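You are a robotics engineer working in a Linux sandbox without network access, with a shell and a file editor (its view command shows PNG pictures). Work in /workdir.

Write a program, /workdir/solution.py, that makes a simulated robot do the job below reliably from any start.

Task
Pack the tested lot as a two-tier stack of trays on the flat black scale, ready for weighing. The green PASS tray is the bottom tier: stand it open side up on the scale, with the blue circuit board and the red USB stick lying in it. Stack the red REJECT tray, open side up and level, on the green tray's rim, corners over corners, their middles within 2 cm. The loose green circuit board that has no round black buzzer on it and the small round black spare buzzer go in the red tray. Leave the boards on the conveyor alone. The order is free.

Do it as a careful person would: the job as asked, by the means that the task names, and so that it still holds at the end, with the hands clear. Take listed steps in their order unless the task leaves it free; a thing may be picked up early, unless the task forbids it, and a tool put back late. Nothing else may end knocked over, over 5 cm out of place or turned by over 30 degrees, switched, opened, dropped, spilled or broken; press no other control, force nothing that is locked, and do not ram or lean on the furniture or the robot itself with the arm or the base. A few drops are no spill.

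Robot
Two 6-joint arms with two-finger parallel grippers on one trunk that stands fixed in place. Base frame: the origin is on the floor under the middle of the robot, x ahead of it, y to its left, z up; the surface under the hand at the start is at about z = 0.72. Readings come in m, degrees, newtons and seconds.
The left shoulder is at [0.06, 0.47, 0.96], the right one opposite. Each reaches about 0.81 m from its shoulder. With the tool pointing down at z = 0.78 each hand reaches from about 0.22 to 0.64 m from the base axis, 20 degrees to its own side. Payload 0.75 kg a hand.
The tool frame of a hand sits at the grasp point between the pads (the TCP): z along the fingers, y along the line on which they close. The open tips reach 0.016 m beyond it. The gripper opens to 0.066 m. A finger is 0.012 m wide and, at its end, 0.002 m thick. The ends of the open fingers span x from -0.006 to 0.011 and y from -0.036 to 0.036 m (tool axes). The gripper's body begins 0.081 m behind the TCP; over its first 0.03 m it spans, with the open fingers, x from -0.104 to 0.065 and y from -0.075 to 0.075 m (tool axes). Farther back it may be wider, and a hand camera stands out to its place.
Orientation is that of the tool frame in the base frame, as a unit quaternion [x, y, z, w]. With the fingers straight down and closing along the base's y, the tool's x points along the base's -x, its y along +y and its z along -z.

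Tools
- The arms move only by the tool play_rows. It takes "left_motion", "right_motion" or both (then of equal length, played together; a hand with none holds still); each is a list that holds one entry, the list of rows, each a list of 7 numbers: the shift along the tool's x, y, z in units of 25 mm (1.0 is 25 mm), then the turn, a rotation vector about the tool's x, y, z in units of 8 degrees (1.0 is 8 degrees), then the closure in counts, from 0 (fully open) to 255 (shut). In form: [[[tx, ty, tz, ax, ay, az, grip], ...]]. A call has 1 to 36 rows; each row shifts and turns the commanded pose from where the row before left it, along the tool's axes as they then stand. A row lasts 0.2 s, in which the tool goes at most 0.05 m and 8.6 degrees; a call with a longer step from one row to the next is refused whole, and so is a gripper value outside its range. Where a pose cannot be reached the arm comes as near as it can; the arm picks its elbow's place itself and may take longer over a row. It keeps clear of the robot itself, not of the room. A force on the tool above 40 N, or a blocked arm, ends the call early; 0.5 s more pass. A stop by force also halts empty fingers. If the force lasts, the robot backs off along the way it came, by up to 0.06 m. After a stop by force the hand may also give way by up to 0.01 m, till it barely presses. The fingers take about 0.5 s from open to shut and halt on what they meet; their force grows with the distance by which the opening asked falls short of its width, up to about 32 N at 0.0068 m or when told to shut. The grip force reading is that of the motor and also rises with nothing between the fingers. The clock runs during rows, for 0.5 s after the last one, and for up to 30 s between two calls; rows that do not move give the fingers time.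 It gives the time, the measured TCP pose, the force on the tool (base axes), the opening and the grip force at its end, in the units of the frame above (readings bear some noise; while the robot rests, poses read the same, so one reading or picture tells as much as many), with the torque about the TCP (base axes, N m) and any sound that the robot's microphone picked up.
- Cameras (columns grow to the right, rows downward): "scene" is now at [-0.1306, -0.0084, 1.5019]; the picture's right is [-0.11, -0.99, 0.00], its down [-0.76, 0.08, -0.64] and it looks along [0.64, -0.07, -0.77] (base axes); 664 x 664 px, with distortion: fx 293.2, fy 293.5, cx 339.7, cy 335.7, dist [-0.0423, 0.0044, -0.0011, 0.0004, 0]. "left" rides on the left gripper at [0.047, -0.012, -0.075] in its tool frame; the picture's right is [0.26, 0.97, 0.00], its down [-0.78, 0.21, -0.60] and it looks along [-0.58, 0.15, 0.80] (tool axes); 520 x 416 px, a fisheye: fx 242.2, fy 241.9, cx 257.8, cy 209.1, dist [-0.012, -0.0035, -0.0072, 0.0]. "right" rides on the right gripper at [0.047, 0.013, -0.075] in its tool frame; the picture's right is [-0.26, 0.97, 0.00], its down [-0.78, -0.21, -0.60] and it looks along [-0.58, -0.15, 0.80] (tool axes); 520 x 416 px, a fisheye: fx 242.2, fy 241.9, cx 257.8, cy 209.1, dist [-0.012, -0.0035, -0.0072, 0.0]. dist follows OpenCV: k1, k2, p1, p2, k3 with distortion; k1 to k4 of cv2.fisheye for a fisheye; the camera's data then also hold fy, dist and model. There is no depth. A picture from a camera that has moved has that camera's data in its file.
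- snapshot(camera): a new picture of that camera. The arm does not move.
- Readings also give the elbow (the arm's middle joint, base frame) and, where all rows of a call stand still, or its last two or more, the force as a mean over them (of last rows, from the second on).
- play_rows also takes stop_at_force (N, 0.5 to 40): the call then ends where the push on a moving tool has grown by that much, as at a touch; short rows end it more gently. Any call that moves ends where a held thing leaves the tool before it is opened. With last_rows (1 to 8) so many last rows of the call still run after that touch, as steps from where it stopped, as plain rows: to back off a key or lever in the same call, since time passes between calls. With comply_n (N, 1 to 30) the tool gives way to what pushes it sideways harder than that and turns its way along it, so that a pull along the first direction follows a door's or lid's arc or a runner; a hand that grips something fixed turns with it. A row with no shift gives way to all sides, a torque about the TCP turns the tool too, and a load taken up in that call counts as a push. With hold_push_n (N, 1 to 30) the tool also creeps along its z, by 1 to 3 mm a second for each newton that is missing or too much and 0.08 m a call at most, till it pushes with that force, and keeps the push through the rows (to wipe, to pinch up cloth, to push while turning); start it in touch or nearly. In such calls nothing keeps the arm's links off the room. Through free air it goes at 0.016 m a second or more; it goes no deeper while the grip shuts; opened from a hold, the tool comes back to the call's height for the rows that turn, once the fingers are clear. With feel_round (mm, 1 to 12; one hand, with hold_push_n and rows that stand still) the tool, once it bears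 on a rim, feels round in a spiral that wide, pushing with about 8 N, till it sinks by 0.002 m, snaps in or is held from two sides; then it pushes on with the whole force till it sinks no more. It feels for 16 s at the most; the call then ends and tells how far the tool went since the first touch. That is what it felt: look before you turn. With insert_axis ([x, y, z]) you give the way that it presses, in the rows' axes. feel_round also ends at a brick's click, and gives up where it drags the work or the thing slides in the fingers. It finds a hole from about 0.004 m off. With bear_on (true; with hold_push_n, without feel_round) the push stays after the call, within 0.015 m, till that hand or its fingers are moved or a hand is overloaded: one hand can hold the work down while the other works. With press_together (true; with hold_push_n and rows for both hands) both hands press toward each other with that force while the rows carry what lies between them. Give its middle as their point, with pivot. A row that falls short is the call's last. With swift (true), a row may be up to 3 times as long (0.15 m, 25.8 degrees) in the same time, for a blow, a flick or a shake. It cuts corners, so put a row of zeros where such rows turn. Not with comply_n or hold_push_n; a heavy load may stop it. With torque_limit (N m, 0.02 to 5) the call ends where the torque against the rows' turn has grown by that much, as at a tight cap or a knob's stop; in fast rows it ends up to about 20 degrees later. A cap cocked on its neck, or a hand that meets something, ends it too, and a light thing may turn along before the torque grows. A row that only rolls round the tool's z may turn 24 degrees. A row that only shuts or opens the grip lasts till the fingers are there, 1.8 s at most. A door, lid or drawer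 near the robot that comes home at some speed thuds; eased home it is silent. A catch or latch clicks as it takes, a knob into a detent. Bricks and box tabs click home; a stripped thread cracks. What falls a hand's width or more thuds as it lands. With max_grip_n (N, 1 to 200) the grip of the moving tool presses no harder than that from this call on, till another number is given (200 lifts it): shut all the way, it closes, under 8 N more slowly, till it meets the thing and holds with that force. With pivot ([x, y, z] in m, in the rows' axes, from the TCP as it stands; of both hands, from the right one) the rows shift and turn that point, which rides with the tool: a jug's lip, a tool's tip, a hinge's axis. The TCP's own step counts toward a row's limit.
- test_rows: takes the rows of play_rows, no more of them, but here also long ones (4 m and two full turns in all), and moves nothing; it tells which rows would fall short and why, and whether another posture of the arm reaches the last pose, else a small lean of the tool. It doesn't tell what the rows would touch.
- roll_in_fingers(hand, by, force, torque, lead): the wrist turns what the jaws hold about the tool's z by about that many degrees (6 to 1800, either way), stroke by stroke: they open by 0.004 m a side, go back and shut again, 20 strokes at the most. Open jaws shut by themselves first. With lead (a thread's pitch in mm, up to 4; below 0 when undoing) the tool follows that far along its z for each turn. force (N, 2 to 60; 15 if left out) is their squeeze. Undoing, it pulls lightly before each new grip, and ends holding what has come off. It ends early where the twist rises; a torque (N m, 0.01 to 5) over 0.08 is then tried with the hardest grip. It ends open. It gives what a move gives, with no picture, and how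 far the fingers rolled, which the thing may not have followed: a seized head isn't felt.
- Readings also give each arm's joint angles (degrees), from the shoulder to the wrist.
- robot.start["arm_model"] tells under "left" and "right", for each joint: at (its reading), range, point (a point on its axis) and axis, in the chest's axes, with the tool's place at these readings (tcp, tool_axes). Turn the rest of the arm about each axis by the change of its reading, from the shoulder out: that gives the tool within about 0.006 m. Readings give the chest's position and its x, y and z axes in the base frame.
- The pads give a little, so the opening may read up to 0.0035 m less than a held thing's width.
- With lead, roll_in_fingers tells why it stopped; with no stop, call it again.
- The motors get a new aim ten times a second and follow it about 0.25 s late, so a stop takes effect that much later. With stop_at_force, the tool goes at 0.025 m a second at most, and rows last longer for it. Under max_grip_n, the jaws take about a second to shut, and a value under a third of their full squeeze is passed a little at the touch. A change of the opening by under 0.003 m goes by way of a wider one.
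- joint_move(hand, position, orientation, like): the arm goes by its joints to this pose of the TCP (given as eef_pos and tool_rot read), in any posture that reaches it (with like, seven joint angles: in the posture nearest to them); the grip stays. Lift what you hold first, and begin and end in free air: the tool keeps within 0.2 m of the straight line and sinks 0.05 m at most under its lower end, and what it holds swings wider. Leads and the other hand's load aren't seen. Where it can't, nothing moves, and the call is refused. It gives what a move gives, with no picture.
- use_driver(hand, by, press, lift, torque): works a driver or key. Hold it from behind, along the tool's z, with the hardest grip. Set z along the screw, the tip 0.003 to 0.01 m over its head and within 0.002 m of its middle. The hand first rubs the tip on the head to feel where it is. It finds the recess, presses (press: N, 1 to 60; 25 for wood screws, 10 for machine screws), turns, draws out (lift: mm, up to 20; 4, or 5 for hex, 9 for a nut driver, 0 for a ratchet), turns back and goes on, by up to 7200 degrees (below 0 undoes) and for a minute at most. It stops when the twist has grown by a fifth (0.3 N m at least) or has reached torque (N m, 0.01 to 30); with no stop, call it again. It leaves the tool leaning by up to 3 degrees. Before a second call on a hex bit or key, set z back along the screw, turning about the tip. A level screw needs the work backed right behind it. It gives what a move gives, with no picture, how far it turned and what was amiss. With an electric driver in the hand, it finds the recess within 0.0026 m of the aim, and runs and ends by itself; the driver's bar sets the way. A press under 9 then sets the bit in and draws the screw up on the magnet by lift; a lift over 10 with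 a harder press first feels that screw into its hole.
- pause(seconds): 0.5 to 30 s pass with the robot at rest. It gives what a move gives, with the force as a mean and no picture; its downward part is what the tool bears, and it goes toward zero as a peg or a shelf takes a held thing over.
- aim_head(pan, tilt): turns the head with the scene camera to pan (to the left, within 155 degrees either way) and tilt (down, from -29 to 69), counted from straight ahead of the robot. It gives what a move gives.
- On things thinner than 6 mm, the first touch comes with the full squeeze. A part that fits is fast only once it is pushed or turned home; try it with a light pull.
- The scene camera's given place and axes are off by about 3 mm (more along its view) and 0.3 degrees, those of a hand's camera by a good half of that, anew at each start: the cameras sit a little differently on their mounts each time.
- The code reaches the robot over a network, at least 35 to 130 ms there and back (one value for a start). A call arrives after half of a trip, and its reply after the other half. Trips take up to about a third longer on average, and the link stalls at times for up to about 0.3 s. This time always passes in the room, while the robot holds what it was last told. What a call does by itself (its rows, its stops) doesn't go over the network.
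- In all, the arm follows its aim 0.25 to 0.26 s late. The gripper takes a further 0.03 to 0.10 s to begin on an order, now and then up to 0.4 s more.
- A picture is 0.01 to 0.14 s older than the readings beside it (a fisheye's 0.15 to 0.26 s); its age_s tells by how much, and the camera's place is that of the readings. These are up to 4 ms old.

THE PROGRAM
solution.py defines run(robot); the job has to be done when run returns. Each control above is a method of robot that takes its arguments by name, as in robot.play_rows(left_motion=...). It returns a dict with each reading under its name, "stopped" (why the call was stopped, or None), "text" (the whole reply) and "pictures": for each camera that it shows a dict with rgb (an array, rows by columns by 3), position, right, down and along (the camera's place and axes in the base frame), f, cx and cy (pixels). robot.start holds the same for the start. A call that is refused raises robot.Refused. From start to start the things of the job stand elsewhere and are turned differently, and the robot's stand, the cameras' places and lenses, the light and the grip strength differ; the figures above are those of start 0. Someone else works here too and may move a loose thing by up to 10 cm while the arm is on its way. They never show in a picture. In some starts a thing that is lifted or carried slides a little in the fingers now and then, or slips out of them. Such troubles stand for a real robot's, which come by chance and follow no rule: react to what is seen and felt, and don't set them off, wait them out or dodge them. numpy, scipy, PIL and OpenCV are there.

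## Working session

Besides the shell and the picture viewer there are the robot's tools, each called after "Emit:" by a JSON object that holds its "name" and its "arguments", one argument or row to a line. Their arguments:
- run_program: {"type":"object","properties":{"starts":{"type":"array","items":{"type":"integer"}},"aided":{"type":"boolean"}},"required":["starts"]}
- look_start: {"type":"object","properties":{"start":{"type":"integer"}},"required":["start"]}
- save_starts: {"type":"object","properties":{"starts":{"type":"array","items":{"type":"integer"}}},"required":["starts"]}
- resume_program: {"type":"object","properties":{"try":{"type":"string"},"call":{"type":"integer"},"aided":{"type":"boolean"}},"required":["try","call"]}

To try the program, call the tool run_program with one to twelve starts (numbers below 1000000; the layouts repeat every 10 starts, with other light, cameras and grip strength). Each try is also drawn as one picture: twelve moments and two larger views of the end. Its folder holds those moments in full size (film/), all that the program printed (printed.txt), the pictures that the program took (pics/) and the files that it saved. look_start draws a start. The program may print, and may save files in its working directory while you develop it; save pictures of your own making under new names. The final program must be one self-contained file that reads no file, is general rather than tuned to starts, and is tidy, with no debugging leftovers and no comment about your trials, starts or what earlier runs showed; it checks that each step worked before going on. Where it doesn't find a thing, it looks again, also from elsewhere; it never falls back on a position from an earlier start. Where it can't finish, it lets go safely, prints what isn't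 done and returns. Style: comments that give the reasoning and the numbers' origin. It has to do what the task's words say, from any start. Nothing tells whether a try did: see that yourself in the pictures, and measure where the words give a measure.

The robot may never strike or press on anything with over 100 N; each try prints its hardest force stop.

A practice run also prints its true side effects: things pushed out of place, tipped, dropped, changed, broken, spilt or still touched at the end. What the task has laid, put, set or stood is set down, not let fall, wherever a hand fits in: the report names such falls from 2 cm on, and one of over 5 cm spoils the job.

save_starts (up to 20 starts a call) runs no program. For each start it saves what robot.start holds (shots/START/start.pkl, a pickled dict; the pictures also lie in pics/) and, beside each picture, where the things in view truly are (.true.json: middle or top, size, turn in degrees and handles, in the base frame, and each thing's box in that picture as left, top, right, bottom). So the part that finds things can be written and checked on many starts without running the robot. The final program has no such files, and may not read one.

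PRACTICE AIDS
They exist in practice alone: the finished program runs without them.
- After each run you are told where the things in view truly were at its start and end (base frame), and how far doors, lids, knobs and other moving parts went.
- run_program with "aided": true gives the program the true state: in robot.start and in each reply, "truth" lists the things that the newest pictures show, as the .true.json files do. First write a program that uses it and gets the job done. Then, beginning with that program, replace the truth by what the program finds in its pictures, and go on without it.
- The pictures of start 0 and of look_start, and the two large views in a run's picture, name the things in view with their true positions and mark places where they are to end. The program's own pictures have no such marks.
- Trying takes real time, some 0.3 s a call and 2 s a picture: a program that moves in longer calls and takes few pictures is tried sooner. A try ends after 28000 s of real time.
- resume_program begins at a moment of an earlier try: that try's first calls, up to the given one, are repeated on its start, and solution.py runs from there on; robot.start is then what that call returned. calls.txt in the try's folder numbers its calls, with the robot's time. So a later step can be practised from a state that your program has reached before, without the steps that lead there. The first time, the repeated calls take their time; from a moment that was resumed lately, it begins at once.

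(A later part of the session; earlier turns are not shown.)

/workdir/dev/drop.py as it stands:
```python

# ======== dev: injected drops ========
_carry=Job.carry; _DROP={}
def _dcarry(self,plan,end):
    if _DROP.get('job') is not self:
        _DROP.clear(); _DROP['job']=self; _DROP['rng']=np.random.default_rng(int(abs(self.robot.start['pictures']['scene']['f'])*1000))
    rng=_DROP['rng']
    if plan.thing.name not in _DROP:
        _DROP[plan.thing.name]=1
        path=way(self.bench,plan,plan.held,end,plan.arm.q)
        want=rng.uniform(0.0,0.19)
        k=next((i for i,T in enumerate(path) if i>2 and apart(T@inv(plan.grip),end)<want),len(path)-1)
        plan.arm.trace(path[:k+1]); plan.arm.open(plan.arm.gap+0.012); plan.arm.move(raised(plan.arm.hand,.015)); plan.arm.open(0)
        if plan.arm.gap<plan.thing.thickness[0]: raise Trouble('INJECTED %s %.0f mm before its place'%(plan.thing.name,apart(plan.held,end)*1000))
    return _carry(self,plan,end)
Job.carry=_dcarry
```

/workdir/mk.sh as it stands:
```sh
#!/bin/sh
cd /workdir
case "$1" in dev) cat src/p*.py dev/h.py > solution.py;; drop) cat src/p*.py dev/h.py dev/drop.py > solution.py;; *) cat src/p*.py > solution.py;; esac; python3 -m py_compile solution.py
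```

```bash
cd /workdir && cat src/p7_job.py dev/h.py dev/s.sh dev/l.sh
```

```text
# ---------------------------------------------------------------- the job

PARKED = {"left": pose((0.30, 0.44, 0.99), down(np.pi)), "right": pose((0.30, -0.37, 0.99), down(np.pi))}
TRAVEL_Z = 0.87
TRIES = 6


class Job:
    def __init__(self, robot):
        self.robot, self.bench = robot, Bench()
        self.arms = [Arm(robot, "left"), Arm(robot, "right")]
        self.gain = white_balance(robot.start["pictures"]["scene"])
        self.plan, self.failed, self.load = None, [], None

    def travel(self, arm, goal):
        """Take the empty hand to goal: up, across over everything on the bench, and down."""
        if arm.hand[2, 3] < TRAVEL_Z - 10 * MM:
            arm.move(arm.within_reach(raised(arm.hand, TRAVEL_Z - arm.hand[2, 3])))
        arm.grip = 0
        if goal[2, 3] < TRAVEL_Z:
            arm.run(arm.swing(arm.within_reach(raised(goal, TRAVEL_Z - goal[2, 3]))))
            arm.move(goal)
        else:
            arm.run(arm.swing(goal))

    def park(self, arm):
        if np.abs(minus(arm.hand, PARKED[arm.side])[:3]).max() > 30 * MM:
            self.travel(arm, PARKED[arm.side])

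    def survey(self):
        for arm in self.arms:
            self.park(arm)
        self.bench.survey(View(self.robot.snapshot(camera="scene")["pictures"]["scene"], self.gain))

    def seek(self, thing):
        """Look for a thing with the hands' cameras: where it last was, then all over the bench."""
        bench, home = self.bench, self.bench.homes.get(thing)
        aims = [] if thing.seat is None else [thing.pose[:3, 3]]
        for aim in aims + [np.array([x, y, TABLE]) for y in (-0.12, 0.12, -0.33, 0.34) for x in (0.36, 0.5)]:
            other, arm = self.arms if aim[1] < 0 else self.arms[::-1]
            around = aim + box((-0.1, -0.12, 0), (0.1, 0.12, 0))
            self.park(other)
            with contextlib.suppress(Trouble):
                self.travel(arm, vantage(bench, arm, [aim + (-back, 0, 0.25) for back in (0.02, 0.08, 0.14)], aim, around))
            fit = bench.sight(arm.view(), thing, aim)
            if fit is not None and fit.share > 0.7:
                break
        else:
            thing.seat, thing.astray = None, False
            raise Trouble("the %s is nowhere to be seen" % thing.name)
        T = fit.pose if thing.aslant else levelled(fit.pose, bench.floor(thing, arm.hand[:3, 3], fit.pose[:3, 3]))
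        thing.put(thing.turned_like(T, thing.pose))
        if not isinstance(thing, (Scale, Tray)) and home.seat is not None and home.covers(T[:3, 3]):
            with contextlib.suppress(Trouble):
                self.check(arm, home, arm.hand, thing)
        self.park(arm)

    def look(self, arm, thing, view=None):
        if not self.bench.see(arm, thing, view):
            if not isinstance(thing, Tray):
                self.bench.misses.append((thing, thing.pose))
            raise Trouble("the %s is not where it was seen" % thing.name)

    def choose(self, thing):
        self.plan = make_plan(self.bench, self.arms, thing, self.failed)
        if self.plan is None:
            if not isinstance(thing, Tray):
                self.bench.misses.append((thing, thing.pose))
            raise Trouble("no arm can take the %s to the %s" % (thing.name, self.bench.homes[thing].name))
        return self.plan

    def pick(self, thing):
        """Close in on a thing until it is seen to lie still under the fingers, and grip it."""
        bench, used = self.bench, None
        plan = self.choose(thing)
        for _ in range(6):
            arm, planned = plan.arm, thing.pose
            if used not in (None, arm):
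                self.park(used)
            if isinstance(thing, Tray):
                self.check(arm, thing, thing.pose @ plan.grip)
            else:
                if used is not arm:
                    self.check(arm, plan.home, plan.target @ plan.grip)
                self.travel(arm, raised(thing.pose @ plan.grip, 90 * MM))
                self.look(arm, thing)
            used = arm
            room, goal = bench.room(thing), thing.pose @ plan.grip
            if (apart(thing.pose, planned) > 15 * MM or plan.opening not in thing.openings
                    or awkwardness(arm, goal, plan.opening, room, 90 * MM)[1] is None
                    or not way(bench, plan, thing.pose, plan.target, None)):
                plan = self.choose(thing)
                continue
            if isinstance(thing, Tray):
                self.travel(arm, raised(goal, 70 * MM))
            stops = [raised(goal, z * MM) for z in (35, 50, 70)]
            arm.move(next((T for T in stops if room.clearance(arm.balls(T, arm.q, FULL_GAP)) > 6 * MM), stops[-1]))
            T = bench.refit(arm.view(), thing, thing.pose)
            if T is not None and apart(T, thing.pose) < 14 * MM:
                break
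        else:
            raise Trouble("the %s does not lie still" % thing.name)
        thing.put(T if tilt_of(thing.pose) > 1 * DEG else levelled(T))
        goal = thing.pose @ plan.grip
        arm.open(plan.opening)
        if isinstance(thing, Tray):
            arm.move(raised(goal, 26 * MM))
            arm.move(goal, 8 * MM, free=False)
        else:
            arm.touch_down(goal, 14 * MM, wobbly=thing.aslant)
        if arm.hand[2, 3] - goal[2, 3] > 16 * MM:
            raise Trouble("the fingers came down on top of the %s" % thing.name)
        self.load = plan
        arm.open(0)
        if not thing.thickness[0] < arm.gap < thing.thickness[1]:
            self.load = None
            raise Trouble("the fingers missed the %s" % thing.name)
        plan.grip = inv(thing.pose) @ arm.hand
        return plan

    def carry(self, plan, end):
        path = way(self.bench, plan, plan.held, end, plan.arm.q)
        if path is None:
            raise Trouble("there is no way to carry the %s" % plan.thing.name)
        plan.arm.trace(path)
        if plan.arm.gap < plan.thing.thickness[0]:
            raise Trouble("the %s slipped out" % plan.thing.name)

    def release(self, arm):
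        self.load = None
        arm.open(arm.gap + 8 * MM)
        arm.move(raised(arm.hand, 45 * MM), 10 * MM)

    def lay(self, thing):
        """Put a thing on the scale or in its tray, and see that it lies there."""
        bench, plan = self.bench, self.pick(thing)
        arm, home = plan.arm, plan.home
        self.carry(plan, plan.target)
        view = arm.view()
        held = bench.refit(view, thing, plan.held)
        if held is not None:
            plan.grip = inv(held) @ arm.hand
        if home is not bench.scale:
            view.blockers.append((plan.held, Solid(thing.corners, 8 * MM)))
            T = bench.refit(view, home, home.pose)
            if T is None:
                arm.move(raised(arm.hand, 60 * MM))
                self.look(arm, home)
                self.carry(plan, plan.target)
            else:
                home.put(levelled(T, home.pose[2, 3]), home.holder)
        goal = plan.target @ plan.grip
        arm.move(raised(goal, arm.hand[2, 3] - goal[2, 3] - 5 * MM))
        arm.move(raised(goal, 24 * MM), 12 * MM)
        if arm.touch_down(goal, 12 * MM) > 16 * MM:
            raise Trouble("something is in the way of the %s" % thing.name)
        thing.put(plan.target)
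        thing.astray = False
        self.release(arm)
        if home is not bench.scale:
            twist = arm.twist
            self.check(arm, home, plan.target @ plan.grip, thing)
            if home is bench.red and tilt_of(pose(R=arm.twist @ twist.T)) > 4 * DEG:
                home.lose()
                raise Trouble("the red tray has tipped")

    def check(self, arm, tray, like, *more):
        """Look into a tray from above, with the hand turned much as it is in the pose like."""
        middle = apply(tray.pose, (0, 0, 20 * MM))
        near = arm.chain.shoulder - middle
        near *= (1, 1, 0) / np.linalg.norm(near[:2])
        eyes = [middle + near * shift + (0, 0, 0.2) for shift in (0, 0.03, 0.06)]
        rim = apply(raised(tray.pose, tray.size[2]), tray.rim[0])
        self.travel(arm, vantage(self.bench, arm, eyes, middle, rim, like=like))
        self.contents(arm, tray, *more)

    def contents(self, arm, tray, *more):
        """See that the tray stands where it should, with all that it should hold so far."""
        view = arm.view()
        self.look(arm, tray, view)
        for thing in self.bench.things[3:] if not tray.astray else ():
            if (thing in more or thing.holder is tray) and not self.bench.lies_in(arm, view, thing):
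                raise Trouble("the %s does not lie in the %s" % (thing.name, tray.name))

    def post(self, plan, watcher):
        """A pose from which the free hand's camera looks down on both rims, clear of the other hand."""
        arm, green, final = plan.arm, plan.home, plan.target @ plan.grip
        middle, side = green.pose[:3, 3], np.sign(watcher.chain.shoulder[1])
        rims = np.vstack([apply(raised(green.pose, z), green.rim[0]) for z in (35 * MM, 85 * MM)])
        beside = np.vstack([arm.balls(raised(final, z), arm.q, 20 * MM)[:-4] for z in (0, 30 * MM, 60 * MM)])
        eyes = [middle + (0, side * y, z) for y in (0.072, 0.12) for z in (0.28, 0.24)]
        return vantage(self.bench, watcher, eyes, middle + (0, 0, 50 * MM), rims, beside=beside)

    def stack(self):
        """Set the red tray on the green one's rim, guided by the free hand's camera."""
        bench = self.bench
        green, red, plan = bench.green, bench.red, self.pick(bench.red)
        arm, watcher = plan.arm, self.arms[plan.arm is self.arms[0]]
        if apart(plan.held, green.pose) < 0.14:
            self.carry(plan, pose((0, 0.2 * np.sign(arm.chain.shoulder[1]), 0)) @ plan.target)
            red.put(levelled(plan.held, TABLE))
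        self.travel(watcher, self.post(plan, watcher))
        self.contents(watcher, green)
        self.carry(plan, plan.target)

        def offset(guess):
            view = watcher.view()
            body = Solid(box((-0.104, -0.075, -0.25), (0.065, 0.075, -0.081)), 8 * MM)
            view.blockers += [(arm.hand, solid) for solid in finger_solids(arm.gap, 10 * MM) + [body]]
            T = bench.refit(view, red, guess)
            if T is None:
                raise Trouble("the red tray is not to be seen over the green one")
            plan.grip = inv(T) @ arm.hand
            self.log("seen", T, plan)
            return minus(T, plan.target)

        offset(plan.held)
        for height in (17 * MM, 11 * MM):
            arm.move(raised(plan.target, height) @ plan.grip, 12 * MM)
            offset(plan.held)
        aim = np.zeros(6)
        for left in reversed(range(7)):
            arm.touch_down(plus(plan.target, aim) @ plan.grip, 8 * MM, 2 * MM)
            off = offset(plan.held)
            walls = np.abs(off[:3] @ green.pose[:3, :2]) + abs(off[5]) * green.size[1::-1] / 4
            if not left or off[2] < 2.5 * MM and walls.min() < 1.8 * MM and walls.max() < 3.5 * MM:
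                break
            aim[:2] -= 0.5 * np.clip(off[:2], -3 * MM, 3 * MM)
            arm.move(raised(arm.hand, 20 * MM), 8 * MM)
        red.lose(plan.target)
        self.release(arm)
        self.park(arm)
        off = offset(plan.target)
        red.put(plus(plan.target, off))
        if np.abs(off[:2]).max() > 8 * MM or abs(off[5]) > 5 * DEG or tilt_of(red.pose) > 2.5 * DEG:
            raise Trouble("the red tray does not stand squarely on the green one")
        red.put(levelled(red.pose, plan.target[2, 3]), green)
        red.astray = False

    def log(self, *a):
        pass

    def recover(self):
        """Set down what is still held, where it came from or else where it is, and free the hands."""
        plan = self.load
        if plan is not None and plan.arm.gap > plan.thing.thickness[0]:
            for other in self.arms:
                if other is not plan.arm:
                    self.park(other)
            with contextlib.suppress(Trouble):
                if apart(plan.held, plan.thing.pose) > 10 * MM:
                    self.carry(plan, plan.thing.pose)
            goal = levelled(plan.held, TABLE) @ plan.grip
            with contextlib.suppress(Trouble):
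                plan.arm.touch_down(goal, max(plan.arm.hand[2, 3] - goal[2, 3] - 10 * MM, 0), 4 * MM)
        if plan is not None:
            point = plan.held[:3, 3]
            plan.thing.lose(levelled(plan.held, self.bench.floor(plan.thing, point + (0, 0, 1), point)))
        self.load = None
        for arm in self.arms:
            if arm.grip == 255:
                self.release(arm)

    def work(self):
        bench = self.bench
        self.robot.aim_head(pan=0, tilt=55)
        for arm in self.arms:
            arm.resync()
        tries = collections.Counter()
        while len(self.failed) < 4 * TRIES:
            self.plan = None
            try:
                self.recover()
                self.survey()
                todo = bench.todo()
                ready = [t for t in todo if tries[t] < TRIES and bench.ready(t)]
                if not ready:
                    return
                thing = min(ready, key=lambda t: tries[t] // 2)
                tries[thing] += 1
                for needed in (bench.homes[thing], thing):
                    if needed.seat is None or needed.astray:
                        self.seek(needed)
                if thing in bench.todo():
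                    self.stack() if thing is bench.red else self.lay(thing)
            except Trouble as trouble:
                print("Trying again, as %s." % trouble)
                self.failed.append(self.plan)
        with contextlib.suppress(Trouble):
            self.recover()


def run(robot):
    job = Job(robot)
    job.work()
    for thing in job.bench.todo():
        print("Not done: the %s is not in its place on the %s." % (thing.name, job.bench.homes[thing].name))


# ======== dev harness ========
import pickle, traceback, time
np.set_printoptions(precision=1, suppress=True, linewidth=200)
_N={'scale':'kitchen scale','green tray':'pass tray','red tray':'reject tray','blue board':'circuit board','green board':'circuit board without a buzzer','USB stick':'usb stick','buzzer':'spare buzzer'}
_TR={}; _F=[None,None,None]; _CALL=[0]; _SNAP=[0]; _CASES=[]; _LAST=[None]; _J=[]; _LOADED=set()
def _w(*a):
    print('[%d]'%_CALL[0],*a,file=_F[0]); _F[0].flush()
def _tp(n):
    t=_TR.get(_N[n])
    if t is None: return None
    return flat(t['centre'][0],t['centre'][1],t['foot_top_z'][0],(t['yaw']+(90 if t['size'][1]>t['size'][0] else 0))*DEG)
def _e(T,T0):
    if T is None or T0 is None: return None
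    return np.r_[(T[:3,3]-T0[:3,3])*1000,wrap(yaw_of(T)-yaw_of(T0),np.pi)/DEG,tilt_of(T)/DEG]
def _md(d): return np.r_[d[:3]*1000,d[3:]/DEG]
class _Rob:
    def __init__(s,r): s.r=r; s.start=r.start; s.Refused=r.Refused; s.upd(r.start)
    def upd(s,r):
        for t in r.get('truth',[]) or []:
            if 'size' in t and 'centre' in t and t['name'] in _N.values() and t['centre'][0]<0.72:
                o=_TR.get(t['name']); _TR[t['name']]=t
                if o is not None and _F[0] is not None and np.linalg.norm(np.subtract(o['centre'],t['centre']))>0.004 and t['name'] not in _LOADED:
                    _w('TRUE MOVE',t['name'],np.subtract(t['centre'],o['centre'])*1000,'tilt',t.get('tilt'))
    def __getattr__(s,k):
        f=getattr(s.r,k)
        def g(**a):
            try: r=f(**a)
            except s.Refused as e: _w('REFUSED',k,e); raise
            _CALL[0]+=1
            if _J and _J[0].load: _LOADED.update(_N[x.name] for x in _J[0].bench.things if _J[0].load.thing in (x,x.holder))
            if k=='snapshot':
                s.upd(r)
                if not _J[0].load and a['camera']=='scene': _LOADED.clear()
                _SNAP[0]+=1; r['pictures'][a['camera']]['n']=_SNAP[0]
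            else: _LAST[0]=r
            if r.get('stopped'): _w('STOPPED',r['stopped'])
            if 'heard' in r.get('text','') or 'sound' in r.get('text',''): _w('SOUND',[l for l in r['text'].split('\n') if 'heard' in l or 'sound' in l])
            return r
        return g
def _wrap(cls,name,after,before=None):
    f=getattr(cls,name)
    def g(self,*a,**k):
        if before: before(self,name,*a)
        r=f(self,*a,**k); after(self,r,*a); return r
    setattr(cls,name,g)
def _case(b,kind,v,t,*a):
    _CASES.append(dict(kind=kind,call=_CALL[0],n=v.lens.get('n'),lens={k:x for k,x in v.lens.items() if k!='rgb'},place=v.place.copy(),
      blockers=[(T,s.corners,s.normals,s.offsets) for T,s in v.blockers],thing=t.name,args=a,
      state=[(x.holder and x.holder.name,x.seat) for x in b.things],astray=[x.astray for x in b.things],truth={x.name:_tp(x.name) for x in b.things},tilt={x.name:_TR.get(_N[x.name],{}).get('tilt') for x in b.things}))
def _rel(a,b):
    A,B=_tp(a),_tp(b)
    if A is None or B is None: return None
    return '%s tilt %s'%(_e(inv(B)@A,np.eye(4))[:4],_TR[_N[a]].get('tilt'))
def _se(t):
    if t.seat is None: return ' None'
    return (_e(t.pose,_tp(t.name))[:4] if _tp(t.name) is not None else t.pose[:3,3]*1000).round().astype(int)
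_wrap(Bench,'survey',lambda j,r,v:_w('survey',*['%s%s%s'%(t.name,'*' if t.holder else '',_se(t)) for t in j.things if t.holder is None or isinstance(t,Tray)]))
_wrap(Bench,'see',lambda j,r,arm,t,*a:_w('see',arm.side,t.name,r,'ASTRAY'*t.astray+'OVER'*int(getattr(t,'overturned',0)),'%.2f %.2f'%(_F[2].score,_F[2].share) if _F[2] else None,_F[2] and _F[2].spread[3:5]/DEG,'err',_e(t.pose,_tp(t.name)),*(['shift',arm.shift*1000,Rotation.from_matrix(arm.twist).as_rotvec()/DEG] if isinstance(t,Tray) else [])))
_mp=make_plan
def make_plan(b,arms,t,*a):
    p=_mp(b,arms,t,*a)
    if p is None: return p
    _w('PLAN',t.name,p.arm.side,'cost %.1f'%p.cost,'lean %.0f'%(np.arcsin(-p.grip[2,0])/DEG),p.grip[:3,3]*1000,'spot',p.spot[:2,3]*1000); return p
_wrap(Job,'pick',lambda j,p,t:_w('picked',t.name,'gap %.1f'%(p.arm.gap*1000)))
_wrap(Job,'lay',lambda j,p,t:_w('LAID',t.name,t.holder and t.holder.name,'seat',_e(t.seat,np.eye(4)) if t.holder else '','true',_rel(t.name,j.bench.homes[t].name)))
_wrap(Job,'stack',lambda j,p:_w('STACKED',_e(j.bench.red.seat,np.eye(4)),'true',_rel('red tray','green tray')))
_wrap(Bench,'stands',lambda b,r,v:_w('stands',r,np.array(getattr(b,'dbg',[0]))*1000),lambda b,k,v:_case(b,k,v,b.red))
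_wrap(Job,'seek',lambda j,p,t:_w('SOUGHT',t.name,t.holder and t.holder.name,_e(t.pose,_tp(t.name)),'true tilt',_TR.get(_N[t.name],{}).get('tilt'),'z',_TR.get(_N[t.name],{}).get('foot_top_z')))
_MV=[]
_wrap(Arm,'move',lambda a,r,g,*x:_MV.append((a.hand[2,3]-g[2,3])*1000))
_wrap(Arm,'touch_down',lambda a,h,g,*r:_w('touch',a.side,'over %.1f'%(h*1000),'hand-goal',_md(minus(a.hand,g)),'deficits',np.array(_MV)),lambda *a:_MV.clear())
_wrap(Bench,'spot',lambda j,f,*a:0,_case)
_wrap(Bench,'sight',lambda j,f,*a:_F.__setitem__(2,f))
_fo=fit_outline
def fit_outline(view,thing,guess,sigma):
    f=_fo(view,thing,guess,sigma); _F[1]=f; return f
_wrap(Bench,'refit',lambda j,T,v,t,g,*a:_w('  refit',t.name,'%.2f'%_F[1].share,_F[1].count,None if _F[1].pose is None else _md(minus(_F[1].pose,g)),'err',_e(T,_tp(t.name))),_case)
def _log(j,k,*a):
    if k=='seen':
        T,plan=a; _w('   stack off',_md(minus(T,plan.target)),'true',_e(_tp('red tray'),None if _tp('green tray') is None else raised(_tp('green tray'),.035)),_TR.get('reject tray',{}).get('tilt'))
Job.log=_log
_wrap(Job,'__init__',lambda j,r,*a:_J.__setitem__(slice(None),[j]))
_ti=Trouble.__init__
def _tinit(s,*a): _ti(s,*a); _w('TROUBLE',*a)
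Trouble.__init__=_tinit
_run=run
def run(robot):
    _F[:]=[open('log.txt','w'),None,None]; _TR.clear(); _CALL[0]=_SNAP[0]=0; _CASES.clear(); t0=time.process_time()
    try: _run(_Rob(robot))
    except Exception:
        _w(traceback.format_exc()); print('CRASH',traceback.format_exc()[-300:])
    _w('END cpu %.0f'%(time.process_time()-t0),'t',_LAST[0]['t'],*['| %s %s'%(t.name,_rel(t.name,h.name)) for t,h in _J[0].bench.homes.items()])
    pickle.dump(dict(cases=_CASES,gains=dict(scene=_J[0].gain,**{a.side:a.gain for a in _J[0].arms})),open('cases.pkl','wb'))
#!/bin/sh
# summary of runs: s.sh NNN
for d in /workdir/runs/$1*; do echo "== $(basename $d)"; grep -E "TROUBLE|TRUE MOVE|STOPPED|SOUND|REFUSED|SOUGHT|Error|END" $d/log.txt | sed 's/  */ /g; s/tilt 0//g; s/\. / /g; s/\.\]/]/g' | cut -c1-${2:-260} | head -${3:-14}; done
#!/bin/sh
# l.sh run from to [width]: log lines of calls from..to
awk -F'[][]' -v a=$2 -v b=$3 '$2>=a && $2<=b' /workdir/runs/$1/log.txt | sed 's/  */ /g; s/tilt 0//g; s/\. / /g; s/\.\]/]/g; s/\[ /[/g; s/deficits.*//; s/ the commanded.*//' | cut -c1-${4:-160}
```

```bash
cd /workdir && ./mk.sh dev && cp -r src src_old4 && echo ok
```

```text
ok
```

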